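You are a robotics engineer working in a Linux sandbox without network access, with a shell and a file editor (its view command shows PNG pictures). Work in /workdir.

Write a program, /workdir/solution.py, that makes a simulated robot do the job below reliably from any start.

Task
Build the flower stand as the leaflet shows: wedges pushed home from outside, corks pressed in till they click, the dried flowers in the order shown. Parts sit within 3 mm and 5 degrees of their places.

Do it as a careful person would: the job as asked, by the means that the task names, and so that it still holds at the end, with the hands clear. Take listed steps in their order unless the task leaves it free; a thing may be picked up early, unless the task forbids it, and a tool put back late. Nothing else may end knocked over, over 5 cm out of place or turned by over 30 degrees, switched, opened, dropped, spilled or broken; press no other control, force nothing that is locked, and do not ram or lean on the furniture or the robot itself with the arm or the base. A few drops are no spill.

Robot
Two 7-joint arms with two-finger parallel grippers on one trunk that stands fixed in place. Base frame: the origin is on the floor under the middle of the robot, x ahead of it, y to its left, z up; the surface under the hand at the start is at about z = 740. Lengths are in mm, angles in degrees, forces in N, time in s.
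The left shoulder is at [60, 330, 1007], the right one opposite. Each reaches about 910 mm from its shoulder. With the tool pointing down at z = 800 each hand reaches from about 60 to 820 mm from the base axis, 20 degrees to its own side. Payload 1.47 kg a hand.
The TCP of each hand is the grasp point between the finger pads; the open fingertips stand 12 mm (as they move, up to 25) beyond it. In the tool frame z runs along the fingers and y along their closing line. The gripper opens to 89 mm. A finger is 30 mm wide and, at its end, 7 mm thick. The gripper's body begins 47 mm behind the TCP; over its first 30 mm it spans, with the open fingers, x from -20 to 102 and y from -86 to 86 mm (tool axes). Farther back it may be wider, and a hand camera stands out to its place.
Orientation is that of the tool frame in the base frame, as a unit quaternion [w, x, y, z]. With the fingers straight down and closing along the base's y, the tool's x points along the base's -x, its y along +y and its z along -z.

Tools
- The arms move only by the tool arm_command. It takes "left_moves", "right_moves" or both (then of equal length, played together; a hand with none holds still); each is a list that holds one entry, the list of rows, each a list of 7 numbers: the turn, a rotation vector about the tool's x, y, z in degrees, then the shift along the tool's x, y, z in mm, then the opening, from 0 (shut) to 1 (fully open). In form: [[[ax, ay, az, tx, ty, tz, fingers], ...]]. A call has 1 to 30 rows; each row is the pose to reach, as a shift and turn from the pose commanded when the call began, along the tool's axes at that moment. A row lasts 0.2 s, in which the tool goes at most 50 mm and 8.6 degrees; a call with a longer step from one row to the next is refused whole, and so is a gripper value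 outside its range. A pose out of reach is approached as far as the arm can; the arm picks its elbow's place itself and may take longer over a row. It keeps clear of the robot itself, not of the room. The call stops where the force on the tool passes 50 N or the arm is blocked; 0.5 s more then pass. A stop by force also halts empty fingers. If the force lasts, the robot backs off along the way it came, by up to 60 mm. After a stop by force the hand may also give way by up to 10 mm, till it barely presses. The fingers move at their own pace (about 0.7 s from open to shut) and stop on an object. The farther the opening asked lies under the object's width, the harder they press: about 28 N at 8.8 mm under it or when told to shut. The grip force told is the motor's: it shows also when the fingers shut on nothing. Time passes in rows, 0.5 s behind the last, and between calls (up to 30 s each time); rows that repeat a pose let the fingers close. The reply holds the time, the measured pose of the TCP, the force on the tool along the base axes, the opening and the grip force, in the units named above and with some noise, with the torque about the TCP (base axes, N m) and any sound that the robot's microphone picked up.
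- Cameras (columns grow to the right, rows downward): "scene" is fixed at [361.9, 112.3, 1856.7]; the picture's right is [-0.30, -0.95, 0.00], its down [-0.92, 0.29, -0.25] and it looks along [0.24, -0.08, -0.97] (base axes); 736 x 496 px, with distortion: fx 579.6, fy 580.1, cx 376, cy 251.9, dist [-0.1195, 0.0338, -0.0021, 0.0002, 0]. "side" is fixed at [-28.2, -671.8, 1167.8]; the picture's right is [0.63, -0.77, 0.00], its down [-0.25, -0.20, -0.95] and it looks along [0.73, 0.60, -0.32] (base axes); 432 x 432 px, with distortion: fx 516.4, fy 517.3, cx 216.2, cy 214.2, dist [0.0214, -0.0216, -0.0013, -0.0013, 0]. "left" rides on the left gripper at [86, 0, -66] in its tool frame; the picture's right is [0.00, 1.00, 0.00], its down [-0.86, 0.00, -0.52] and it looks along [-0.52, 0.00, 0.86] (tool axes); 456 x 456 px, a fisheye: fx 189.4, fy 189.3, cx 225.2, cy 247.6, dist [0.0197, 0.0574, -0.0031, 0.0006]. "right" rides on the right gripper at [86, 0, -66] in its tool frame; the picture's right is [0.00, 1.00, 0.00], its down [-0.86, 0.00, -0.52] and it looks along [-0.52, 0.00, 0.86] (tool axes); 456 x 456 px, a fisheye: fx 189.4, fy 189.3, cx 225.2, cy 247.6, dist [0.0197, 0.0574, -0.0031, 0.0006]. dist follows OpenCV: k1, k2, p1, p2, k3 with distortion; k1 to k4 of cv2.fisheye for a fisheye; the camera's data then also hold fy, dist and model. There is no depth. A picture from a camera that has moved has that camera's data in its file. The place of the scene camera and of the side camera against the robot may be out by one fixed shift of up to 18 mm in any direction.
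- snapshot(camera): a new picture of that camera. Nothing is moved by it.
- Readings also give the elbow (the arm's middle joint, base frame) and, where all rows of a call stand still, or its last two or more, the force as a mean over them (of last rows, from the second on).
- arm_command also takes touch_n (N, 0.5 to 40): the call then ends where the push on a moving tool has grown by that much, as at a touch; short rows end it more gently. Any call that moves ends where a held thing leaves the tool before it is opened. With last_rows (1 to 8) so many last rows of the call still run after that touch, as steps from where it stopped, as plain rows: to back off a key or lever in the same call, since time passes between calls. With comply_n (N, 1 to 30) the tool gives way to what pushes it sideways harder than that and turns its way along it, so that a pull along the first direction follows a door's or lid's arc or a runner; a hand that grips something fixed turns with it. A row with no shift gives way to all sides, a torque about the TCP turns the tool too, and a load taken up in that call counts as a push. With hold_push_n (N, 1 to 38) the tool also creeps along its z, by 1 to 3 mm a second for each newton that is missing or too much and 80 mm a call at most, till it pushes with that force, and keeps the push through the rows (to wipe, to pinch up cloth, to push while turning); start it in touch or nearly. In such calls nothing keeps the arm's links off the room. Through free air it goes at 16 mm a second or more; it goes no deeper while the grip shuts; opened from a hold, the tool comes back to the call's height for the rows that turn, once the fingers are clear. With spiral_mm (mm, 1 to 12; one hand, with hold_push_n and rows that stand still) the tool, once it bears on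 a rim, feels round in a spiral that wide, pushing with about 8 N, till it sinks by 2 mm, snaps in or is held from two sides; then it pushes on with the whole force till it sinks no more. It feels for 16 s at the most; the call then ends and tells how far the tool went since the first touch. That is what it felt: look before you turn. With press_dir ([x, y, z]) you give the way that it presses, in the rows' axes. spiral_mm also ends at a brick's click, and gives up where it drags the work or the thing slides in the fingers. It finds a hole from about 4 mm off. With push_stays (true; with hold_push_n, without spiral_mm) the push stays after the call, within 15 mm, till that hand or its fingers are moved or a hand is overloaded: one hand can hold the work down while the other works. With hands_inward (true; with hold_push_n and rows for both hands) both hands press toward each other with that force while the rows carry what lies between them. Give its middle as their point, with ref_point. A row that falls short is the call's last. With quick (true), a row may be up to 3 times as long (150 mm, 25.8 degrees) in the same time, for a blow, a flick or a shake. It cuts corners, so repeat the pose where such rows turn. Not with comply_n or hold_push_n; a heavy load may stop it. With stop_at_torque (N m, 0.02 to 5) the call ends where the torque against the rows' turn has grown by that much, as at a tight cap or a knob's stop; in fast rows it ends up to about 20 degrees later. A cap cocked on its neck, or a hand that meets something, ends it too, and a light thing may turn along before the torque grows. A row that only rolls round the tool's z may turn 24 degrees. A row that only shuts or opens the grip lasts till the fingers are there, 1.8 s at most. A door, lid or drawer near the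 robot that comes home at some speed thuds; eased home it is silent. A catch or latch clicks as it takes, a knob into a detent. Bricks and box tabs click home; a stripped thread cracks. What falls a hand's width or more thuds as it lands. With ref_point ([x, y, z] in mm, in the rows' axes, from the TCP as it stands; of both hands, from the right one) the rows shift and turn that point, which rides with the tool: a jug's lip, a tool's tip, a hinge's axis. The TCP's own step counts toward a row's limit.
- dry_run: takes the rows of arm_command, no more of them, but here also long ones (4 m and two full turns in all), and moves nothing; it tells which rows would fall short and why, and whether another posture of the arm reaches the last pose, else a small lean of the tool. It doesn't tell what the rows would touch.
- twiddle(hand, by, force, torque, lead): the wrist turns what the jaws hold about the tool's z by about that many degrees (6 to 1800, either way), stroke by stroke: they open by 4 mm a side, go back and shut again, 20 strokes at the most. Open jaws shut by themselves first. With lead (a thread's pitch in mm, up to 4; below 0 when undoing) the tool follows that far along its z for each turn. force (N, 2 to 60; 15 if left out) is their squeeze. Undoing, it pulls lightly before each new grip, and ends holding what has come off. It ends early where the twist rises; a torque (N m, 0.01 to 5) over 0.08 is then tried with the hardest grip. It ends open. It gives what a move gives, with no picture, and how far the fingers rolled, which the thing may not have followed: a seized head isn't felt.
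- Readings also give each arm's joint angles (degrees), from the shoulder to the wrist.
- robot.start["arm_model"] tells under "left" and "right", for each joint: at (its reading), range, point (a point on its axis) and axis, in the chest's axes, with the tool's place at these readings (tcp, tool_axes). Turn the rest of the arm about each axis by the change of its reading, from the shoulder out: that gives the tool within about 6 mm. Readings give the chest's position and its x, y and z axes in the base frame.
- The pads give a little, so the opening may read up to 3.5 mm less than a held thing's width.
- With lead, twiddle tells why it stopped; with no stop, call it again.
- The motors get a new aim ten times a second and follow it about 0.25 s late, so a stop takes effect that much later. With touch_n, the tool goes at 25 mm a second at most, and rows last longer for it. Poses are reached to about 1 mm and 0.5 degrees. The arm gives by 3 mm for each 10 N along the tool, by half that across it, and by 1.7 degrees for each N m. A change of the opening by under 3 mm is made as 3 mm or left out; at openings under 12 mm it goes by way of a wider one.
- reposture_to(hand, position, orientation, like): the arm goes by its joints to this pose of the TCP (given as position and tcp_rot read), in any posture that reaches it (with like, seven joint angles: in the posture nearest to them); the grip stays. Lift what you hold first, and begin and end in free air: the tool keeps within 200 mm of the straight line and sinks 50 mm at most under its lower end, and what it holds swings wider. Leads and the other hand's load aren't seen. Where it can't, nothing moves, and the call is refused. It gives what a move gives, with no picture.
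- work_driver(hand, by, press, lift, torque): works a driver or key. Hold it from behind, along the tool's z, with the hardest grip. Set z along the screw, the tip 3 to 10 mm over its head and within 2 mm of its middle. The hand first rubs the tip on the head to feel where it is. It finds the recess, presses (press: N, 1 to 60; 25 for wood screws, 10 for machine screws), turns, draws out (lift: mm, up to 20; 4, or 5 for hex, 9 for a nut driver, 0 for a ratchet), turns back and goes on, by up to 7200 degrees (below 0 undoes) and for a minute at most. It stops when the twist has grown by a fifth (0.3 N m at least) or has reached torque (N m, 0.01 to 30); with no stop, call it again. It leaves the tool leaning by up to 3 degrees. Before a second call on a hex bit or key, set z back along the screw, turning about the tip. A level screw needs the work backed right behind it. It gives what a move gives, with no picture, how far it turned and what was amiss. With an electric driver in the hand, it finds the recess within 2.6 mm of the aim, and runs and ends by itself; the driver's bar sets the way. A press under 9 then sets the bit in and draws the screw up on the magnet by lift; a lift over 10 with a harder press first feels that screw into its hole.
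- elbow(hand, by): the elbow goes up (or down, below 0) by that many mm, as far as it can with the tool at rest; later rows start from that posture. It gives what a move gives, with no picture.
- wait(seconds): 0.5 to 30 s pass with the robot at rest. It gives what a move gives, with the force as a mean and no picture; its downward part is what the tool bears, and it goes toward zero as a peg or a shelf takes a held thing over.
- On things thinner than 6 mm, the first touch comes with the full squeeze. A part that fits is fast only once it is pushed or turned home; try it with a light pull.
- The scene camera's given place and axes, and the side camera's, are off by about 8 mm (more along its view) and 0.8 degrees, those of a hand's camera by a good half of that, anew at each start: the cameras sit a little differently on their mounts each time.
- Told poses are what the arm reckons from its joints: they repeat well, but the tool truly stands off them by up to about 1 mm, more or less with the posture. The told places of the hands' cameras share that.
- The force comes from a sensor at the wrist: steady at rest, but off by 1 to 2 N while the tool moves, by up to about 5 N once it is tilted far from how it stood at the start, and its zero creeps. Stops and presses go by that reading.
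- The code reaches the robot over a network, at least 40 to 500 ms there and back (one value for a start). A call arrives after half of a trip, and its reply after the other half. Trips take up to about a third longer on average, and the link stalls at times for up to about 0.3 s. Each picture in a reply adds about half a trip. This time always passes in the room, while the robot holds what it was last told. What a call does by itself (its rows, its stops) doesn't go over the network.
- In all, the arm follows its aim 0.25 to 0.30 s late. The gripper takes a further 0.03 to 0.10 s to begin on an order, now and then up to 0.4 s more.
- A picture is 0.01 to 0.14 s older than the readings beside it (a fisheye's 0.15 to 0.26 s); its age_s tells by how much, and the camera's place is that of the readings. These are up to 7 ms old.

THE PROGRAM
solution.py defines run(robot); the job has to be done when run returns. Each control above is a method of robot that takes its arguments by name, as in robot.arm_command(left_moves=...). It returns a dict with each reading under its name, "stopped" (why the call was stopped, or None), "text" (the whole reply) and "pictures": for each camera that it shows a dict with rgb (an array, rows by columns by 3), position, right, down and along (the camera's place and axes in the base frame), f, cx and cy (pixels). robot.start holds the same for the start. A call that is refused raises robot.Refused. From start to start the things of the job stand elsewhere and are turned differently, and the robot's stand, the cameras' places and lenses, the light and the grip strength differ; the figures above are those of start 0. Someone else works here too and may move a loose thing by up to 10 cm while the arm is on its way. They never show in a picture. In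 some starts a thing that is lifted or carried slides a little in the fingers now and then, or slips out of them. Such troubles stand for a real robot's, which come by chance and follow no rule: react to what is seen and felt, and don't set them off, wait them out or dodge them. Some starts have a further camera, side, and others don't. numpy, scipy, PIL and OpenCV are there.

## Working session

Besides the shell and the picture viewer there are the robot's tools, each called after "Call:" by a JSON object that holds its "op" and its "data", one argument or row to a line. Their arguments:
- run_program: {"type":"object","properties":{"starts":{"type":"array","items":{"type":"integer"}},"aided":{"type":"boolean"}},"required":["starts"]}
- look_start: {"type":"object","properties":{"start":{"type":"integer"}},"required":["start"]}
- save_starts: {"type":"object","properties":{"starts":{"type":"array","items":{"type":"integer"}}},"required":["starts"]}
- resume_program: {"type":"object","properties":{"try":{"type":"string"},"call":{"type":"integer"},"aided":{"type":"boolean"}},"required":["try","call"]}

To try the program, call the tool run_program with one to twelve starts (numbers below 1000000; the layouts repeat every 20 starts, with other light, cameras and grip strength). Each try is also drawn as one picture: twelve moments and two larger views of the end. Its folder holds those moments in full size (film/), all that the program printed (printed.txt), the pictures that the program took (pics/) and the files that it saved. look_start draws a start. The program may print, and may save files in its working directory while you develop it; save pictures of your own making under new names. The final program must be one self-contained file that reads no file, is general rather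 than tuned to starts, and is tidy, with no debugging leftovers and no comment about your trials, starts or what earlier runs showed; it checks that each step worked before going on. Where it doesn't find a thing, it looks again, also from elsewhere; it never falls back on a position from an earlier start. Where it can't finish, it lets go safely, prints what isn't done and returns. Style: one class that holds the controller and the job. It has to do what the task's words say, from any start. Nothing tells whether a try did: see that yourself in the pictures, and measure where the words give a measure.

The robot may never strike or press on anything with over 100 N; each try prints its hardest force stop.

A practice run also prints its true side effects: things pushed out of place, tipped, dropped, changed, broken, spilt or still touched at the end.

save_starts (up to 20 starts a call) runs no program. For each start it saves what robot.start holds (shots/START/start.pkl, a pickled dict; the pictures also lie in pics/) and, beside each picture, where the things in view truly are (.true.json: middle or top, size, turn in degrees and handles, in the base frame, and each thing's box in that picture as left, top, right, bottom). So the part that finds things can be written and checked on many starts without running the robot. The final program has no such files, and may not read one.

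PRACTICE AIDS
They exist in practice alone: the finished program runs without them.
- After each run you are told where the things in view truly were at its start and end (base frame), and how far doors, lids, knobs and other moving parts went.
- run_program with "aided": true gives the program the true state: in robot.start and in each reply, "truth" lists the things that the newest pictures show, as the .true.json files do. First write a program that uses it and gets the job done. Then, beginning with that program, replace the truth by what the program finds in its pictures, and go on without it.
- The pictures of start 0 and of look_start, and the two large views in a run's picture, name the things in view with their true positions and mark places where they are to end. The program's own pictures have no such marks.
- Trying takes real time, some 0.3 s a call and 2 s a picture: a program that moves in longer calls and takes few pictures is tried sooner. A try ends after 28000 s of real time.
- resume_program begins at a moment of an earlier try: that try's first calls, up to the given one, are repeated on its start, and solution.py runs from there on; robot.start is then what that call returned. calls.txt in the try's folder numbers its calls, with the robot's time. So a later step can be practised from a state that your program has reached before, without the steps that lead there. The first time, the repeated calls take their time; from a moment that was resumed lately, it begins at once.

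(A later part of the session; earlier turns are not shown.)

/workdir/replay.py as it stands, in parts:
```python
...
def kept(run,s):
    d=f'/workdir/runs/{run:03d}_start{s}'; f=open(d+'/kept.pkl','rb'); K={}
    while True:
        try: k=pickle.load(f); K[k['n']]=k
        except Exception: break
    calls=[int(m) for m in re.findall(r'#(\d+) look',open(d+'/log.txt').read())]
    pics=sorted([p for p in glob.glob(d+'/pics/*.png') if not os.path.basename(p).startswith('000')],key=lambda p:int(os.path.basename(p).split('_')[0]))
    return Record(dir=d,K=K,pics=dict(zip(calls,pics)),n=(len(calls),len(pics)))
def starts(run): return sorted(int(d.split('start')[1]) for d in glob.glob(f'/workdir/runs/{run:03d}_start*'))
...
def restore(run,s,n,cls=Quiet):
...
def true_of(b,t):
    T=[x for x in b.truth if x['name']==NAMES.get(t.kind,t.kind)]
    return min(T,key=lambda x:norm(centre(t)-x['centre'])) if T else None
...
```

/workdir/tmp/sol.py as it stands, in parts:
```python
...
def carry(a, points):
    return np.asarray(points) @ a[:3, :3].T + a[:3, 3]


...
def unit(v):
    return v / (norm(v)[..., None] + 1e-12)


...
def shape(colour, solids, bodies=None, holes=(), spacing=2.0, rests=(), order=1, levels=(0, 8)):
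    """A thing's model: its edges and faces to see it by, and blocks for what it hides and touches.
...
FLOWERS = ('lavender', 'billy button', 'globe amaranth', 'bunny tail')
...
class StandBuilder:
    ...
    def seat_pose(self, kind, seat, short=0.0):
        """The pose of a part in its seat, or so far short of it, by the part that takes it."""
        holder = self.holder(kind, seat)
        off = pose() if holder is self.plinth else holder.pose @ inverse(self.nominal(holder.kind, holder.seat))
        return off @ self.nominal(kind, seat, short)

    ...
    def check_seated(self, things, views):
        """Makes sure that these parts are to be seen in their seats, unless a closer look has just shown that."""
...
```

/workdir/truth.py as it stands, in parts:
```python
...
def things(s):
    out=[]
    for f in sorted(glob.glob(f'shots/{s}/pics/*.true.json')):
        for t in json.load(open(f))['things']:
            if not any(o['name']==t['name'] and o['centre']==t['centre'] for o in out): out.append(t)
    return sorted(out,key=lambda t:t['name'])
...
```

View /workdir/tmp/o.png

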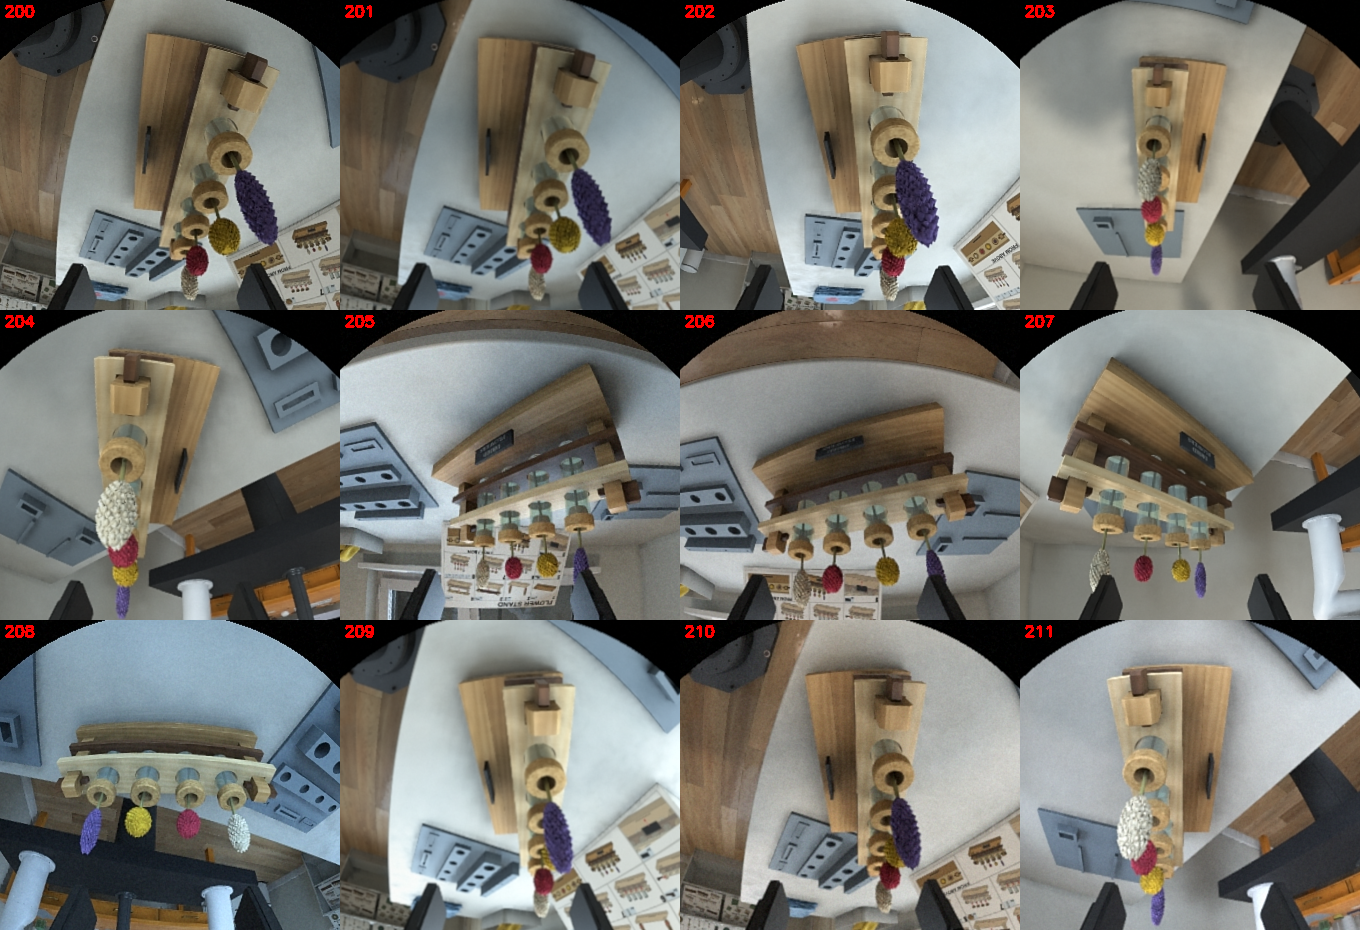

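```bash
cd /workdir; sed -n 1,45p src/17_grasp.py; sed -n 98,115p src/17_grasp.py; sed -n 30,45p src/12_kit.py; sed -n 60,75p src/12_kit.py; W=200 ./lg.py 020 179 760 900 | grep -v "sight\|slid\|confirm" | cut -c1-170 | head -70
```

```text
# ---------------------------------------------------------------- grasps and seats

def grasps(width, rows, frame=pose(), cost=0.0, plays=(10, 6)):
    """Ways to hold a thing, with the fingers closing along the frame's y and the camera on either side.

    A row holds the tool's tilt toward the frame's x, the x and z of a point on the fingertips' edge, how far the
    edge's middle lies from that point, and how far short of its seat the thing is let go; None where it can't be
    seated in this grasp. A play is how much wider than the thing the fingers open.
    """
    return [Record(pose=frame @ shift(x, 0, z) @ turn(Y, 180 + tilt) @ shift(aside) @ turn(Z, side)
                   @ shift(z=-fingertip(width)), width=width, least=max(width - 2.5, width / 2),
                   opening=width + play, shut=0, short=short, cost=cost + 1.5 * (play < plays[0]))
            for tilt, x, z, aside, short in rows for side in (0, 180) for play in plays]


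def seen_from_below(options, cost):
    """The grasps, made dearer as far as they put the camera over the thing, from where it sees little of it."""
    return [Record(**{**vars(grasp), 'cost': grasp.cost + cost * max(0, grasp.pose[2, 0]) * (grasp.short is not None)})
            for grasp in options]


def stem_grasps(neck):
    """By the stalk, just under the head; the fingers stop above the cork, and the flower slides the rest."""
    rows = [(90, -10, neck - 2.5, -16, 136.5 - neck), (75, -9, neck - 5, -16, 138 - neck)]
    lying = [(90, -3.5, neck - 3, -16, 137 - neck), (90, -2, 85, 0, None), (90, -2, 50, 0, None)]
    return grasps(3, rows, plays=[13]) + grasps(3, lying, cost=3, plays=[13])


def leaning_grasps(flower):
    """Grasps all along the stalk of a lying flower, which keep the fingers off its head and off the table."""
    slope = flower.rests[1][2, 2]
    rows = [(tilt, -0.3 - slope * z, z, -16 if tilt <= 90 else 16, None) for tilt in range(30, 151, 15)
            for z in np.arange(flower.neck - (33 - tilt / 3 if tilt <= 90 else 32), 10, -12)]
    return grasps(3, rows, cost=2, plays=[10])


ACROSS, BACK_ACROSS = turn(Z, -90), turn(Z, 90)
WEDGE_ENDS = [(90, -1.8, 1.5, 16, None), (90, -1.8, 0, 4, None), (90, -1.8, 12, -16, None)]
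POST_GRASPS = (grasps(16, [(0, 0, 80, 0, 0), (15, 0, 82, 0, 0), (30, 0, 84, 0, 0)], ACROSS, plays=(14, 6))
               + grasps(20, [(0, 0, 80, 0, 0), (15, 0, 82, 0, 0), (30, 0, 86, 0, 0)], cost=0.5, plays=(14, 6))
               + grasps(20, [(30, -6.5, 88, -16, 0), (45, -6.5, 91, -16, 0), (60, -6.5, 100, -16, 0),
                             (90, -6.5, 108, -16, 0)], cost=1)
               + grasps(30, [(90, -6.5, 54, 0, None), (120, -6.5, 46, 16, None), (135, -6.5, 53, 16, None)], cost=1)
                  asides=tries * np.array([(0, 0), (0, 0), (1, 0), (-1, 0), (0, 1), (0, -1), (2, 0), (-2, 0)]))


STEPS = {
    'post': fitting([shift(x, ROW_Y, 6) for x in (-POST_X, POST_X)], 'plinth', 26 * Z, (0.2, (0.5, 0.5, 0.7)),
                    [pose(), turn(Y, 90)], 0.7),
    'dark rail': fitting([shift(0, ROW_Y, 42)], 'plinth', 82 * Z, (0.4, 0.15), [pose()], 0.65),
    'pale rail': fitting([shift(0, ROW_Y, 80)], 'plinth', 44 * Z, (0.5, 0.15), [pose()], 0.65),
    'wedge': fitting([shift(0, ROW_Y, 90.3) @ turn(Z, angle) @ shift(POST_X + 8) for angle in (0, 180)], 'post',
                     (38, 0, 2.3), ((3, 0.3, 0.5), 1.5), [turn(X, 8), turn(X, -8), pose(), *ON_FACE], 0.7),
    'tube': fitting([shift(x, ROW_Y, 22) for x in TUBE_X], 'pale rail', 78 * Z, (0.3, 0.3), [turn(Y, 90), pose()], 3),
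    'cork': fitting([shift(x, ROW_Y, 114) for x in TUBE_X], 'tube', 19 * Z, (0.6, 1.0), [pose(), turn(Y, 90)], 1.5),
    **{flower: fitting([shift(x, ROW_Y, 25)], 'cork', 112 * Z, ((1.5, 1.5, 1), (2.5, 2.5, 0.1)),
                       SHAPES[flower].rests[1:], 5)
       for flower, x in zip(FLOWERS, TUBE_X)},
    'sign': fitting([shift(0, -38, 12)], 'plinth', 19 * Z, (0.5, (2, 0.2, 0.5)), [pose(), ON_FACE[0]], 0.8),
}
DETOUR = 14.0
                 rests=[*ON_FACE, turn(Y, 18), turn(Y, -18), turn(X, 180) @ turn(Y, -28)],
                 levels=(0, 8, 90))


def stem_shape(colour, length, width, head):
    """A dried flower of that length, with a head of that width and height."""
    angles = np.radians(np.linspace(-80, 80, 9))
    bloom = turned(*zip(width * np.cos(angles), length - head / 2 + head / 2 * np.sin(angles)))
    stalk = turned((3, 0), (3, length - head))
    stalk.facets = stalk.facets[:0]
    solids = [rod(3, 0, length - head), rod(0.55 * width, length - head + 1, length - 1),
              rod(0.9 * width, length - 0.7 * head, length - 0.3 * head)]
    lying = turn(Y, np.degrees(np.arccos((width - 3) / (2 * length - head))))
    model = shape(colour, solids, [bloom, stalk], spacing=4, rests=[lying], order=24)
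    model.corners = np.r_[model.corners, circle(3, 0)]
    model.neck, model.radius = length - head, length
    'dark rail': rail_shape('walnut', 30.6),
    'pale rail': rail_shape('oak', 20.4),
    'post': post_shape(),
    'wedge': wedge_shape(),
    'tube': shape('glass', [rod(25, 7, 92), rod(18, 1, 7)], spacing=3, rests=[turn(Y, 90), turn(Y, 72)], order=24,
                  bodies=[turned((9, 0), (15.5, 1.2), (20.5, 3.8), (23.8, 7.3), (25, 11.5), (25, 92))]),
    'cork': shape('oak', [rod(28, 0, 11), rod(19, -10, 0)], [turned((17, -10), (21, -6), (21, 0), (28, 0), (28, 11))],
                  [hole(circle(12.3, 11))], 3, [turn(Y, tilt) for tilt in (62, 90, 180)], 24, (0, 8, 10)),
    'lavender': stem_shape('purple', 164, 14.5, 44),
    'billy button': stem_shape('yellow', 143, 23.5, 24),
    'globe amaranth': stem_shape('crimson', 144, 20.5, 25),
    'bunny tail': stem_shape('cream', 156, 19.5, 36),
    'sign': shape('slate', [block(56, 4, 0, 30)], rests=ON_FACE[:1], order=2, levels=(0, 8, 16)),
}
FLAT_THINGS = ('rail tray', 'parts tray', 'plinth')
LARGE_THINGS = ('plinth', 'pale rail', 'dark rail', 'rail tray', 'parts tray')
762 #355 l r10 [683.4 -196. 1124.4] l74 F [2.0, 0.5, -2.9] w 3.1
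764 #356 l repost [725.3 2.4 992.3] l32 w 3.1
766 #357 l repost [649.6 47.8 954.] l20 w 3.1
769 #358 l repost [598.9 71.4 1133.8] l75 F [1.6, 0.8, -1.7] w 3.1
771 #359 l r7 [598.7 70.6 982.6] l75 F [1.7, 0.8, -1.6] w 3.1
 beside [29.8 28.2 inf 35.6 inf 13.8] [0, 8, 0, 0, 315, 210]
773 #361 l r4 [587.7 176.1 1005.9] l75 F [1.5, 0.9, -1.5] w 3.1
776 #363 l r4 [598.6 69.9 982.9] l75 F [1.7, 1.0, -1.6] w 3.1
777 #364 l r1 [598.1 73.2 982.8] l75 F [1.7, 0.9, -1.5] w 3.1
 beside [29.7 28.1 inf 35.6 inf 13.8] [0, 9, 0, 0, 320, 205]
780 #366 l r4 [586.4 178.3 1005.5] l75 F [1.9, 1.0, -1.5] w 3.1
784 #368 l r4 [597. 73.1 982.9] l75 F [1.7, 1.0, -1.6] w 3.1
785 #369 l r3 [597.8 72.8 976.5] l75 F [1.8, 0.8, -1.5] w 3.1
789 #370 l r18 t3 [598.3 72.5 888.7] l75 F [1.8, 0.9, -1.4] w 3.1
 lowered lavender left 1.0 [0. 0. 0.]
792 #371 l r7 [625.4 124.2 903.7] l75 F [1.7, 0.7, -1.8] w 18.9
 check lave 0.44/0.80
 PLAN billy button left seat 0 cost 4.9 grasp 2 [702. -83. 879.]
795 #373 l r9 [701.4 -6.6 866.8] l76 F [1.9, 0.6, -2.0] w 16.1
799 #375 l r13 t3 [701.4 -64.8 852.] l77 F [1.9, 0.9, -2.1] w 16.1
800 #376 l r1 [701.3 -64.2 851.2] l76 F [1.9, 0.7, -1.8] w 2.8
801 #377 l r3 [701.5 -64.2 857.3] l77 F [1.8, 0.3, -2.1] w 2.5
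 lifted [-0.1 -0.3 -0.1] [0. -0.01 -0.01] twist -0.01
803 #378 l r5 [701.3 -64.4 897.2] l76 F [1.8, 0.4, -2.3] w 2.5
808 #379 l r19 [567.8 103.6 980.2] l75 F [1.6, 0.6, -1.6] w 2.5
 beside [inf 11.7 inf 35.6 inf 13.8] [0, 107, 0, 0, 309, 290]
810 #381 l r3 [514.7 132.2 981.2] l75 F [1.7, 0.7, -1.5] w 2.5
813 #383 l r3 [568.4 103.3 979.5] l75 F [1.6, 0.7, -1.4] w 2.5
814 #384 l r1 [564.2 103.7 980.4] l75 F [1.7, 0.6, -1.6] w 2.5
 beside [inf 11.9 inf 35.6 inf 13.8] [0, 106, 0, 0, 295, 284]
816 #386 l r3 [511.8 132.5 981.3] l75 F [1.6, 0.6, -1.7] w 2.5
819 #388 l r3 [564.1 102.5 980.2] l75 F [1.5, 0.6, -1.6] w 2.5
820 #389 l r3 [564.5 103.7 974.2] l75 F [1.8, 0.7, -1.8] w 2.5
824 #390 l r18 t3 [564.1 103.7 887.1] l75 F [1.7, 0.6, -1.9] w 2.5
 lowered billy button left 0.9 [0. 0. 0.]
826 #391 l r7 [591.7 155.1 902.6] l75 F [1.7, 0.7, -1.9] w 27.9
 check bill 0.48/0.59
 PLAN globe amaranth right seat 0 cost 6.9 grasp 2 [703. -251. 879.]
830 #393 r r1 [259.7 -458.9 1079.9] l0 w 16.1
832 #394 r repost [503. -381.2 1037.1] l28 w 16.1
834 #395 r repost [698.4 -328. 894.8] l74 F [0.0, 2.0, -0.5] w 16.1
835 #396 r r1 [697.8 -327.8 869.2] l74 F [0.5, 1.7, -0.8] w 16.1
839 #398 r r13 t3 [702.5 -270.1 853.6] l74 F [0.1, 1.8, -0.7] w 16.1
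840 #399 r r1 [702.5 -270.5 853.5] l74 F [0.1, 2.0, -0.6] w 2.8
841 #400 r r3 [702.3 -270.3 858.] l74 F [-0.1, 1.8, -0.9] w 2.8
 lifted [-0.6 0.1 -0.1] [0.02 -0.03 -0.1] twist -0.06
843 #401 r r5 [702.2 -270.1 899.] l74 F [0.3, 1.8, -0.8] w 2.8
848 #402 l r22 [460.1 347.8 1039.9] l32 w 27.9
854 #403 l r22 [260.9 460.4 1079.4] l0 w 27.9
856 #404 r r7 [701.8 -270.3 1048.7] l74 F [0.1, 2.1, -0.8] w 2.8
858 #405 r repost [592.1 -137.6 890.4] l25 w 2.8
860 #406 r repost [571.4 -78.4 916.4] l33 w 2.5
863 #407 r repost [507.2 120.4 1057.] l75 w 2.5
864 #408 r r4 [507.4 119.6 982.5] l75 w 2.5
867 #410 r r3 [506.1 118.8 975.9] l75 w 2.5
871 #411 r r18 t3 [506.3 118.7 889.7] l75 w 2.5
 lowered globe amaranth left 0.2 [0. 0. 0.]
874 #412 r r7 [449.4 132.3 905.6] l75 w 26.0
 check glob 0.49/0.79
 PLAN bunny tail right seat 0 cost 4.5 grasp 2 [703. -139. 886.]
880 #414 r r19 [639.9 -94.4 869.4] l75 w 16.1
884 #416 r r13 t3 [687.3 -127.8 853.8] l75 w 16.1
885 #417 r r1 [687.4 -127.9 853.8] l75 w 2.8
886 #418 r r3 [687.1 -127.8 858.7] l75 w 2.8
 lifted [-0.2 -0.2 0.] [0.02 0. 0.05] twist -0.02
888 #419 r r5 [687.4 -128.4 899.] l75 w 2.5
893 #420 r r23 [472.8 148.9 981.5] l75 w 2.5
896 #422 r r1 [474.8 149.6 983.2] l75 w 2.5
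898 #424 r r3 [475.4 149.4 975.7] l75 w 2.5
```

```bash
cd /workdir; cat > tmp/t49.py <<'E'
from replay import *
for run in map(int,sys.argv[1:]):
  for s in starts(run):
    R=kept(run,s); done=set(); prev=None
    for n,k in R.K.items():
        for i,o in enumerate(k['things']):
            if o['kind'] in FLOWERS and o['seat'] is not None and i not in done and k['tag']=='sight':
                done.add(i)
                b,v,_=restore(run,s,n); t=b.things[i]
                try: b.check_seated([t],v)
                except Exception as e: continue
                tool=v[0].gripper.pose; fw=unit(tool[:3,2]*(1,1,0)); side=np.cross(Z,fw)
                ax=b.seat_pose(t.kind,t.seat); hc=t.shape.neck+(t.shape.radius-t.shape.neck)/2
                d=carry(t.pose,hc*Z)-carry(ax,hc*Z); tr=true_of(b,t)
                # in-hand truth before release
                pt=[x for w in prev['views'] for x in w['truth'] if x['name']==t.kind+' stem']
                print(run,s,t.kind[:4],'lean %.0f'%np.degrees(np.arccos(-tool[2,2])),'head fwd %.1f side %.1f'%(d@fw,d@side),'tilt',tr and tr['tilt'],'held tilt',pt and pt[0]['tilt'])
        prev=k
E
(./py tmp/t49.py 20 > tmp/o1.txt &  ./py tmp/t49.py 16 > tmp/o2.txt; wait); cat tmp/o1.txt tmp/o2.txt | sort -k3,3 -k5,5n -k11,11n
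```

```text
16 141 bill lean 75 head fwd 6.4 side 1.5 tilt 6 held tilt 0
16 143 bill lean 75 head fwd 5.3 side 0.6 tilt 5 held tilt 0
16 148 bill lean 75 head fwd 2.1 side -3.1 tilt 2 held tilt 0
16 149 bill lean 75 head fwd 3.5 side 3.8 tilt 3 held tilt 0
16 150 bill lean 75 head fwd 5.9 side -0.9 tilt 5 held tilt 1
16 151 bill lean 75 head fwd 6.1 side 2.8 tilt 5 held tilt 1
16 152 bill lean 75 head fwd 8.0 side -1.2 tilt 5 held tilt 3
16 153 bill lean 75 head fwd 6.4 side 1.4 tilt 6 held tilt 0
16 154 bill lean 75 head fwd 5.4 side 2.2 tilt 5 held tilt 2
16 160 bill lean 75 head fwd 5.7 side -0.5 tilt 5 held tilt 0
20 162 bill lean 75 head fwd 6.2 side -1.5 tilt 6 held tilt 0
20 164 bill lean 75 head fwd 4.8 side 1.2 tilt 3 held tilt 1
20 165 bill lean 75 head fwd 1.8 side 3.0 tilt 4 held tilt 1
20 166 bill lean 75 head fwd 4.5 side 0.3 tilt 2 held tilt 1
20 167 bill lean 75 head fwd 5.4 side -1.1 tilt 5 held tilt 0
20 172 bill lean 75 head fwd 4.9 side -2.8 tilt 6 held tilt 1
20 176 bill lean 75 head fwd -2.6 side -0.8 tilt 5 held tilt 0
20 177 bill lean 75 head fwd 1.1 side -2.5 tilt 1 held tilt 0
20 178 bill lean 75 head fwd 5.1 side -2.2 tilt 5 held tilt 0
20 179 bill lean 75 head fwd 3.9 side -3.9 tilt 5 held tilt 1
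16 145 bill lean 90 head fwd -1.3 side 3.9 tilt 4 held tilt 0
16 141 bunn lean 75 head fwd 6.1 side -0.1 tilt 5 held tilt 1
16 143 bunn lean 75 head fwd 3.1 side -3.1 tilt 5 held tilt 1
16 148 bunn lean 75 head fwd 3.5 side -1.2 tilt 5 held tilt 0
16 150 bunn lean 75 head fwd -2.1 side -1.3 tilt 6 held tilt 0
16 151 bunn lean 75 head fwd 1.3 side -3.0 tilt 5 held tilt 0
16 152 bunn lean 75 head fwd 6.8 side 0.7 tilt 3 held tilt 1
16 153 bunn lean 75 head fwd 5.4 side 2.5 tilt 6 held tilt 1
16 154 bunn lean 75 head fwd -5.0 side -3.6 tilt 5 held tilt 1
16 160 bunn lean 75 head fwd 3.9 side -1.1 tilt 4 held tilt 0
20 162 bunn lean 75 head fwd 3.7 side 0.2 tilt 3 held tilt 1
20 164 bunn lean 75 head fwd 3.6 side -1.5 tilt 3 held tilt 0
20 167 bunn lean 75 head fwd 4.4 side -0.8 tilt 5 held tilt 1
20 172 bunn lean 75 head fwd 3.7 side 0.1 tilt 5 held tilt 1
20 176 bunn lean 75 head fwd -2.7 side 2.7 tilt 3 held tilt 0
20 177 bunn lean 75 head fwd -2.5 side -2.1 tilt 3 held tilt 1
20 178 bunn lean 75 head fwd 6.5 side -0.7 tilt 6 held tilt 1
20 179 bunn lean 75 head fwd 1.4 side 2.5 tilt 3 held tilt 0
16 145 bunn lean 90 head fwd 0.3 side 3.6 tilt 4 held tilt 1
16 149 bunn lean 90 head fwd 2.7 side -2.7 tilt 4 held tilt 1
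20 165 bunn lean 90 head fwd 2.4 side 0.2 tilt 2 held tilt 0
20 166 bunn lean 90 head fwd 2.4 side 1.2 tilt 2 held tilt 0
16 151 glob lean 74 head fwd 6.7 side 2.2 tilt 5 held tilt 1
16 141 glob lean 75 head fwd 7.5 side 0.9 tilt 5 held tilt 1
16 143 glob lean 75 head fwd 7.0 side -0.9 tilt 5 held tilt 0
16 145 glob lean 75 head fwd 1.0 side -0.5 tilt 4 held tilt 0
16 148 glob lean 75 head fwd 6.7 side -2.5 tilt 6 held tilt 0
16 152 glob lean 75 head fwd 8.6 side -1.0 tilt 6 held tilt 0
16 153 glob lean 75 head fwd 5.5 side -1.2 tilt 5 held tilt 1
16 154 glob lean 75 head fwd 7.1 side 2.6 tilt 5 held tilt 1
16 160 glob lean 75 head fwd 8.6 side 0.8 tilt 6 held tilt 0
20 162 glob lean 75 head fwd 6.7 side 0.7 tilt 5 held tilt 0
20 164 glob lean 75 head fwd 7.6 side -0.5 tilt 5 held tilt 1
20 165 glob lean 75 head fwd 1.4 side -0.7 tilt 5 held tilt 1
20 167 glob lean 75 head fwd 6.4 side -2.0 tilt 5 held tilt 0
20 172 glob lean 75 head fwd 4.1 side 1.7 tilt 5 held tilt 1
20 176 glob lean 75 head fwd 3.7 side -0.4 tilt 3 held tilt 1
20 177 glob lean 75 head fwd 3.1 side 2.3 tilt 2 held tilt 0
20 178 glob lean 75 head fwd 2.1 side 0.6 tilt 5 held tilt 1
20 179 glob lean 75 head fwd 7.7 side 1.1 tilt 5 held tilt 0
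16 150 glob lean 76 head fwd 4.2 side 1.0 tilt 5 held tilt 0
16 149 glob lean 90 head fwd 1.0 side 2.4 tilt 3 held tilt 1
20 166 glob lean 90 head fwd -3.4 side 2.2 tilt 3 held tilt 0
16 141 lave lean 75 head fwd -1.3 side 3.2 tilt 4 held tilt 0
16 143 lave lean 75 head fwd -0.3 side 1.9 tilt 2 held tilt 1
16 145 lave lean 75 head fwd -0.3 side -1.2 tilt 1 held tilt 1
16 148 lave lean 75 head fwd 0.1 side 2.6 tilt 2 held tilt 1
16 149 lave lean 75 head fwd -1.4 side 1.2 tilt 3 held tilt 1
16 150 lave lean 75 head fwd -2.5 side -4.1 tilt 5 held tilt 1
20 164 lave lean 75 head fwd -2.2 side -2.2 tilt 1 held tilt 0
20 165 lave lean 75 head fwd 0.2 side 2.5 tilt 2 held tilt 1
20 167 lave lean 75 head fwd 3.0 side -2.2 tilt 5 held tilt 1
20 172 lave lean 75 head fwd -1.1 side -2.5 tilt 1 held tilt 1
20 175 lave lean 75 head fwd 2.3 side -0.6 tilt 1 held tilt 0
20 176 lave lean 75 head fwd 0.8 side 1.3 tilt 1 held tilt 0
20 179 lave lean 75 head fwd 1.4 side -2.6 tilt 3 held tilt 0
16 151 lave lean 90 head fwd -2.5 side 2.5 tilt 2 held tilt 1
16 152 lave lean 90 head fwd 0.9 side -0.1 tilt 2 held tilt 0
16 153 lave lean 90 head fwd -3.7 side -2.6 tilt 2 held tilt 0
16 154 lave lean 90 head fwd 0.3 side 2.2 tilt 2 held tilt 1
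16 160 lave lean 90 head fwd 3.5 side 3.3 tilt 2 held tilt 0
20 162 lave lean 90 head fwd 4.4 side 1.4 tilt 1 held tilt 0
20 166 lave lean 90 head fwd -5.8 side 2.5 tilt 3 held tilt 0
20 177 lave lean 90 head fwd 4.9 side 0.9 tilt 2 held tilt 1
20 178 lave lean 90 head fwd 2.3 side -3.1 tilt 2 held tilt 1
```

```bash
cd /workdir; md5sum solution.py tmp/final_a.py; ls; ls src; grep -n "def stem_grasps" -A45 src/17_grasp.py
```

```text
43bb123ff0035cf8c1478fd22205569a  solution.py
43bb123ff0035cf8c1478fd22205569a  tmp/final_a.py
__pycache__
build.py
cam.py
dev.py
exp_kin.py
exp_phys.py
exp_survey.py
explore1.py
lg.py
m2.sh
mkphys.py
mock.py
mont.py
pics
py
replay.py
run2.sh
runs
shots
solution.py
src
src_bak1
src_bak10
src_bak11
src_bak12
src_bak2
src_bak3
src_bak4
src_bak5
src_bak6
src_bak7
src_bak8
src_bak9
start0
tmp
truth.py
00_head.py
10_build.py
12_kit.py
14_tint.py
15_free.py
17_grasp.py
25_init.py
30_arm.py
32_move.py
40_see.py
45_find.py
50_world.py
52_track.py
55_plan.py
60_job.py
80_dbg.py
90_run.py
91_dbgrun.py
24:def stem_grasps(neck):
25-    """By the stalk, just under the head; the fingers stop above the cork, and the flower slides the rest."""
26-    rows = [(90, -10, neck - 2.5, -16, 136.5 - neck), (75, -9, neck - 5, -16, 138 - neck)]
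27-    lying = [(90, -3.5, neck - 3, -16, 137 - neck), (90, -2, 85, 0, None), (90, -2, 50, 0, None)]
28-    return grasps(3, rows, plays=[13]) + grasps(3, lying, cost=3, plays=[13])
29-
30-
31-def leaning_grasps(flower):
32-    """Grasps all along the stalk of a lying flower, which keep the fingers off its head and off the table."""
33-    slope = flower.rests[1][2, 2]
34-    rows = [(tilt, -0.3 - slope * z, z, -16 if tilt <= 90 else 16, None) for tilt in range(30, 151, 15)
35-            for z in np.arange(flower.neck - (33 - tilt / 3 if tilt <= 90 else 32), 10, -12)]
36-    return grasps(3, rows, cost=2, plays=[10])
37-
38-
39-ACROSS, BACK_ACROSS = turn(Z, -90), turn(Z, 90)
40-WEDGE_ENDS = [(90, -1.8, 1.5, 16, None), (90, -1.8, 0, 4, None), (90, -1.8, 12, -16, None)]
41-POST_GRASPS = (grasps(16, [(0, 0, 80, 0, 0), (15, 0, 82, 0, 0), (30, 0, 84, 0, 0)], ACROSS, plays=(14, 6))
42-               + grasps(20, [(0, 0, 80, 0, 0), (15, 0, 82, 0, 0), (30, 0, 86, 0, 0)], cost=0.5, plays=(14, 6))
43-               + grasps(20, [(30, -6.5, 88, -16, 0), (45, -6.5, 91, -16, 0), (60, -6.5, 100, -16, 0),
44-                             (90, -6.5, 108, -16, 0)], cost=1)
45-               + grasps(30, [(90, -6.5, 54, 0, None), (120, -6.5, 46, 16, None), (135, -6.5, 53, 16, None)], cost=1)
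46-               + grasps(16, [(45, -8, 85, -16, 0), (90, -8, 55, 0, None)], ACROSS, cost=2, plays=[10]))
47-SIGN_GRASPS = (grasps(56, [(tilt, x, 12.5, 16, 0) for tilt, x in ((20, 10), (30, 4), (45, 2), (60, -3))], ACROSS)
48-               + grasps(56, [(55, -0.9, 28, -16, 4), (90, -1, 12.5, 16, 0)], ACROSS, cost=5, plays=[8])
49-               + grasps(56, [(0, 0, 12.5, 0, None), (90, -1, 1.5, 16, None)], ACROSS, plays=[8]))
50-RAIL_GRASPS = (grasps(48, [(0, 0, -2, 0, 0), (15, 0, 0, 0, 0), (30, 0, 2, 0, 0)], plays=(12, 6))
51-               + grasps(48, [(0, 0, 1.5, 0, 0), (15, 0, 5.5, 0, 0)], cost=1, plays=(12, 6))
52-               + grasps(48, [(0, 26, -2, 0, 0), (0, 26, 1.5, 0, 0)], cost=1, plays=(12, 6)))
53-GRASPS = {
54-    'post': seen_from_below(POST_GRASPS, 18),
55-    'dark rail': RAIL_GRASPS,
56-    'pale rail': RAIL_GRASPS,
57-    'wedge': (grasps(6, [(0, -3, 7.5, -16, 7), (-15, 1.5, 4, -16, 7), (15, -3, 11, -16, 7)])
58-              + grasps(6, [(0, -3, 11, -16, 7), (-15, 1.5, 7, -16, 7), (-30, 6.5, 4, -16, 7), (-30, 6.5, 7, -16, 7),
59-                           (30, -3, 17.5, -16, 7)], cost=1.5, plays=[10])
60-              + grasps(6, [(0, 13, 7.5, 16, None), (-18, 0, 8, 0, None), (18, 0, 10, 0, None), (90, -4, 10, 0, None),
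61-                           (150, 7, 13, 0, None)], cost=1, plays=[10])
62-              + [grasp for frame in (ACROSS, BACK_ACROSS) for grasp in
63-                 grasps(38, WEDGE_ENDS, shift(-5) @ frame, plays=(8, 5))
64-                 + grasps(20, [(90, -1.8, z, 0, None) for z in (0, -10, 10)], shift(7, 0, 10) @ frame @ turn(X, 90),
65-                          cost=1, plays=[8])]),
66-    'tube': (grasps(25, [(0, 0, 72, 0, 0), (15, 0, 75, 0, 0), (30, 0, 76, 6, 0)])
67-             + grasps(25, [(30, -10.5, 81, -16, 5), (45, -10.5, 87, -16, 6), (60, -10.5, 92, -16, 6),
68-                           (90, -10.5, 99, -16, 3)], cost=1, plays=[7])
69-             + grasps(25, [(90, -8, 50, 0, None), (120, -10.5, 40, 16, None), (135, -10.5, 46, 16, None)], plays=[8])),
```

```bash
cd /workdir; cat tmp/t48.py; echo ------; cat tmp/t49.py; echo ------; cat src/17_grasp.py; ls runs
```

```text
from replay import *
for run in (16,20):
  for s in starts(run):
    R=kept(run,s); H={f:[] for f in FLOWERS}
    for n,k in R.K.items():
        for v in k['views']:
            for t in v['truth']:
                f=t['name'][:-5]
                if f in H and any(o['kind']==f and (o['seat'] is not None) for o in k['things']):
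                    if not H[f] or H[f][-1][1]!=t['tilt']: H[f].append((int(k['state']['time']),t['tilt']))
    print(run,s,' | '.join(f[:4]+' '+' '.join('%d'%x[1] for x in H[f]) for f in H))
------
from replay import *
for run in map(int,sys.argv[1:]):
  for s in starts(run):
    R=kept(run,s); done=set(); prev=None
    for n,k in R.K.items():
        for i,o in enumerate(k['things']):
            if o['kind'] in FLOWERS and o['seat'] is not None and i not in done and k['tag']=='sight':
                done.add(i)
                b,v,_=restore(run,s,n); t=b.things[i]
                try: b.check_seated([t],v)
                except Exception as e: continue
                tool=v[0].gripper.pose; fw=unit(tool[:3,2]*(1,1,0)); side=np.cross(Z,fw)
                ax=b.seat_pose(t.kind,t.seat); hc=t.shape.neck+(t.shape.radius-t.shape.neck)/2
                d=carry(t.pose,hc*Z)-carry(ax,hc*Z); tr=true_of(b,t)
                # in-hand truth before release
                pt=[x for w in prev['views'] for x in w['truth'] if x['name']==t.kind+' stem']
                print(run,s,t.kind[:4],'lean %.0f'%np.degrees(np.arccos(-tool[2,2])),'head fwd %.1f side %.1f'%(d@fw,d@side),'tilt',tr and tr['tilt'],'held tilt',pt and pt[0]['tilt'])
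        prev=k
------


# ---------------------------------------------------------------- grasps and seats

def grasps(width, rows, frame=pose(), cost=0.0, plays=(10, 6)):
    """Ways to hold a thing, with the fingers closing along the frame's y and the camera on either side.

    A row holds the tool's tilt toward the frame's x, the x and z of a point on the fingertips' edge, how far the
    edge's middle lies from that point, and how far short of its seat the thing is let go; None where it can't be
    seated in this grasp. A play is how much wider than the thing the fingers open.
    """
    return [Record(pose=frame @ shift(x, 0, z) @ turn(Y, 180 + tilt) @ shift(aside) @ turn(Z, side)
                   @ shift(z=-fingertip(width)), width=width, least=max(width - 2.5, width / 2),
                   opening=width + play, shut=0, short=short, cost=cost + 1.5 * (play < plays[0]))
            for tilt, x, z, aside, short in rows for side in (0, 180) for play in plays]


def seen_from_below(options, cost):
    """The grasps, made dearer as far as they put the camera over the thing, from where it sees little of it."""
    return [Record(**{**vars(grasp), 'cost': grasp.cost + cost * max(0, grasp.pose[2, 0]) * (grasp.short is not None)})
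            for grasp in options]


def stem_grasps(neck):
    """By the stalk, just under the head; the fingers stop above the cork, and the flower slides the rest."""
    rows = [(90, -10, neck - 2.5, -16, 136.5 - neck), (75, -9, neck - 5, -16, 138 - neck)]
    lying = [(90, -3.5, neck - 3, -16, 137 - neck), (90, -2, 85, 0, None), (90, -2, 50, 0, None)]
    return grasps(3, rows, plays=[13]) + grasps(3, lying, cost=3, plays=[13])


def leaning_grasps(flower):
    """Grasps all along the stalk of a lying flower, which keep the fingers off its head and off the table."""
    slope = flower.rests[1][2, 2]
    rows = [(tilt, -0.3 - slope * z, z, -16 if tilt <= 90 else 16, None) for tilt in range(30, 151, 15)
            for z in np.arange(flower.neck - (33 - tilt / 3 if tilt <= 90 else 32), 10, -12)]
    return grasps(3, rows, cost=2, plays=[10])


ACROSS, BACK_ACROSS = turn(Z, -90), turn(Z, 90)
WEDGE_ENDS = [(90, -1.8, 1.5, 16, None), (90, -1.8, 0, 4, None), (90, -1.8, 12, -16, None)]
POST_GRASPS = (grasps(16, [(0, 0, 80, 0, 0), (15, 0, 82, 0, 0), (30, 0, 84, 0, 0)], ACROSS, plays=(14, 6))
               + grasps(20, [(0, 0, 80, 0, 0), (15, 0, 82, 0, 0), (30, 0, 86, 0, 0)], cost=0.5, plays=(14, 6))
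               + grasps(20, [(30, -6.5, 88, -16, 0), (45, -6.5, 91, -16, 0), (60, -6.5, 100, -16, 0),
                             (90, -6.5, 108, -16, 0)], cost=1)
               + grasps(30, [(90, -6.5, 54, 0, None), (120, -6.5, 46, 16, None), (135, -6.5, 53, 16, None)], cost=1)
               + grasps(16, [(45, -8, 85, -16, 0), (90, -8, 55, 0, None)], ACROSS, cost=2, plays=[10]))
SIGN_GRASPS = (grasps(56, [(tilt, x, 12.5, 16, 0) for tilt, x in ((20, 10), (30, 4), (45, 2), (60, -3))], ACROSS)
               + grasps(56, [(55, -0.9, 28, -16, 4), (90, -1, 12.5, 16, 0)], ACROSS, cost=5, plays=[8])
               + grasps(56, [(0, 0, 12.5, 0, None), (90, -1, 1.5, 16, None)], ACROSS, plays=[8]))
RAIL_GRASPS = (grasps(48, [(0, 0, -2, 0, 0), (15, 0, 0, 0, 0), (30, 0, 2, 0, 0)], plays=(12, 6))
               + grasps(48, [(0, 0, 1.5, 0, 0), (15, 0, 5.5, 0, 0)], cost=1, plays=(12, 6))
               + grasps(48, [(0, 26, -2, 0, 0), (0, 26, 1.5, 0, 0)], cost=1, plays=(12, 6)))
GRASPS = {
    'post': seen_from_below(POST_GRASPS, 18),
    'dark rail': RAIL_GRASPS,
    'pale rail': RAIL_GRASPS,
    'wedge': (grasps(6, [(0, -3, 7.5, -16, 7), (-15, 1.5, 4, -16, 7), (15, -3, 11, -16, 7)])
              + grasps(6, [(0, -3, 11, -16, 7), (-15, 1.5, 7, -16, 7), (-30, 6.5, 4, -16, 7), (-30, 6.5, 7, -16, 7),
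                           (30, -3, 17.5, -16, 7)], cost=1.5, plays=[10])
              + grasps(6, [(0, 13, 7.5, 16, None), (-18, 0, 8, 0, None), (18, 0, 10, 0, None), (90, -4, 10, 0, None),
                           (150, 7, 13, 0, None)], cost=1, plays=[10])
              + [grasp for frame in (ACROSS, BACK_ACROSS) for grasp in
                 grasps(38, WEDGE_ENDS, shift(-5) @ frame, plays=(8, 5))
                 + grasps(20, [(90, -1.8, z, 0, None) for z in (0, -10, 10)], shift(7, 0, 10) @ frame @ turn(X, 90),
                          cost=1, plays=[8])]),
    'tube': (grasps(25, [(0, 0, 72, 0, 0), (15, 0, 75, 0, 0), (30, 0, 76, 6, 0)])
             + grasps(25, [(30, -10.5, 81, -16, 5), (45, -10.5, 87, -16, 6), (60, -10.5, 92, -16, 6),
                           (90, -10.5, 99, -16, 3)], cost=1, plays=[7])
             + grasps(25, [(90, -8, 50, 0, None), (120, -10.5, 40, 16, None), (135, -10.5, 46, 16, None)], plays=[8])),
    'cork': (grasps(28, [(0, 0, 1.5, 0, 0), (15, 8, 1.5, 16, 0)])
             + grasps(28, [(0, 0, 4.5, 0, 0), (30, 4.5, 1.5, 16, 0), (30, 8.7, -2, 16, 0), (45, 5, -1.5, 16, 0),
                           (60, -2, 0.5, 16, 0), (45, 10.5, -11, 16, 0), (60, 3.5, -9, 16, 0), (75, -3, -7, 16, 0),
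                           (90, -6, 5, 0, None), (180, 0, 9.5, 0, None), (135, 10.5, 9.5, -16, None),
                           (150, 14.5, 9.5, -16, None)], cost=1, plays=[8])),
    **{flower: stem_grasps(SHAPES[flower].neck) for flower in FLOWERS},
    'sign': seen_from_below(SIGN_GRASPS, 4),
}
NUDGE = 20.0
PINCHES = grasps(30, [(tilt, 0, 14, 0, 0) for tilt in (0, -15, 15, -30, 30)], shift(-1) @ ACROSS, plays=[28])
NUDGES = [grasp for opening in (56, 30) for side in (-1, 1) for grasp in
          grasps(opening, [(tilt, 14 + NUDGE, 9, -15, 0) for tilt in (0, 15, 30)], shift(y=side * (opening / 2 + 4)),
                 plays=[0])]
PRESSES = [grasp for tilt, x, aside, cost in ((0, 0, 0, 0), (12, 8, 16, 0), (25, 8, 16, 5))
           for grasp in grasps(0, [(tilt, x, 11, aside, 0)], cost=cost, plays=[0])]
DRAGS = [grasp for frame, width in ((pose(), 20), (turn(Z, 180), 20), (ACROSS, 16), (BACK_ACROSS, 16))
         for grasp in grasps(width, [(0, 0, 80, 0, 0), (15, 0, 82, 0, 0)], frame, plays=[12])
         + grasps(width, [(0, 0, 86, 0, 0), (15, 0, 90, 0, 0), (30, 0, 94, 0, 0)], frame, cost=3, plays=[12])]


def fitting(seats, into, entry, slack, parked, tries):
    """How a kind of part goes on the stand, and on the table.

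    That is: its seats in the plinth's frame, the kind of part that takes it, from where it comes to its seat, the
    shifts and turns that it can make there, the ways in which it may be put down for a new grasp, and by what steps
    it is tried farther aside when it doesn't go in.
    """
    return Record(seats=seats, into=into, entry=np.array(entry, float), slack=slack, parked=parked,
                  asides=tries * np.array([(0, 0), (0, 0), (1, 0), (-1, 0), (0, 1), (0, -1), (2, 0), (-2, 0)]))


STEPS = {
    'post': fitting([shift(x, ROW_Y, 6) for x in (-POST_X, POST_X)], 'plinth', 26 * Z, (0.2, (0.5, 0.5, 0.7)),
                    [pose(), turn(Y, 90)], 0.7),
    'dark rail': fitting([shift(0, ROW_Y, 42)], 'plinth', 82 * Z, (0.4, 0.15), [pose()], 0.65),
    'pale rail': fitting([shift(0, ROW_Y, 80)], 'plinth', 44 * Z, (0.5, 0.15), [pose()], 0.65),
    'wedge': fitting([shift(0, ROW_Y, 90.3) @ turn(Z, angle) @ shift(POST_X + 8) for angle in (0, 180)], 'post',
                     (38, 0, 2.3), ((3, 0.3, 0.5), 1.5), [turn(X, 8), turn(X, -8), pose(), *ON_FACE], 0.7),
    'tube': fitting([shift(x, ROW_Y, 22) for x in TUBE_X], 'pale rail', 78 * Z, (0.3, 0.3), [turn(Y, 90), pose()], 3),
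    'cork': fitting([shift(x, ROW_Y, 114) for x in TUBE_X], 'tube', 19 * Z, (0.6, 1.0), [pose(), turn(Y, 90)], 1.5),
    **{flower: fitting([shift(x, ROW_Y, 25)], 'cork', 112 * Z, ((1.5, 1.5, 1), (2.5, 2.5, 0.1)),
                       SHAPES[flower].rests[1:], 5)
       for flower, x in zip(FLOWERS, TUBE_X)},
    'sign': fitting([shift(0, -38, 12)], 'plinth', 19 * Z, (0.5, (2, 0.2, 0.5)), [pose(), ON_FACE[0]], 0.8),
}
DETOUR = 14.0
002_start0
003_start0
004_start0
004_start1
004_start2
005_start0
005_start1
005_start12
005_start14
005_start15
005_start16
005_start17
005_start18
005_start3
005_start5
005_start7
005_start9
006_start0
006_start20
006_start40
007_start0
007_start100
007_start20
007_start40
007_start60
007_start80
008_start120
008_start22
008_start24
008_start25
008_start26
008_start28
008_start30
008_start31
008_start32
008_start33
008_start37
008_start39
009_start21
009_start23
009_start27
009_start29
009_start34
009_start35
009_start36
009_start38
009_start42
009_start44
009_start50
009_start51
010_start41
010_start43
010_start45
010_start46
010_start47
010_start49
010_start52
010_start53
010_start54
010_start55
010_start58
010_start71
011_start61
011_start62
011_start63
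011_start68
011_start72
011_start73
011_start74
011_start75
011_start76
011_start77
011_start78
011_start79
012_start140
012_start82
012_start84
012_start85
012_start86
012_start87
012_start89
012_start90
012_start91
012_start92
012_start96
012_start99
013_start101
013_start103
013_start105
013_start107
013_start108
013_start112
013_start113
013_start114
013_start115
013_start116
013_start117
013_start118
014_start122
014_start124
014_start126
014_start127
014_start128
014_start129
014_start130
014_start135
014_start136
014_start137
014_start138
014_start139
016_start141
016_start143
016_start145
016_start148
016_start149
016_start150
016_start151
016_start152
016_start153
016_start154
016_start157
016_start160
017_start157
019_start157
020_start162
020_start164
020_start165
020_start166
020_start167
020_start169
020_start172
020_start175
020_start176
020_start177
020_start178
020_start179
021_start200
021_start201
021_start202
021_start203
021_start204
021_start205
021_start206
021_start207
021_start208
021_start209
021_start210
021_start211
```

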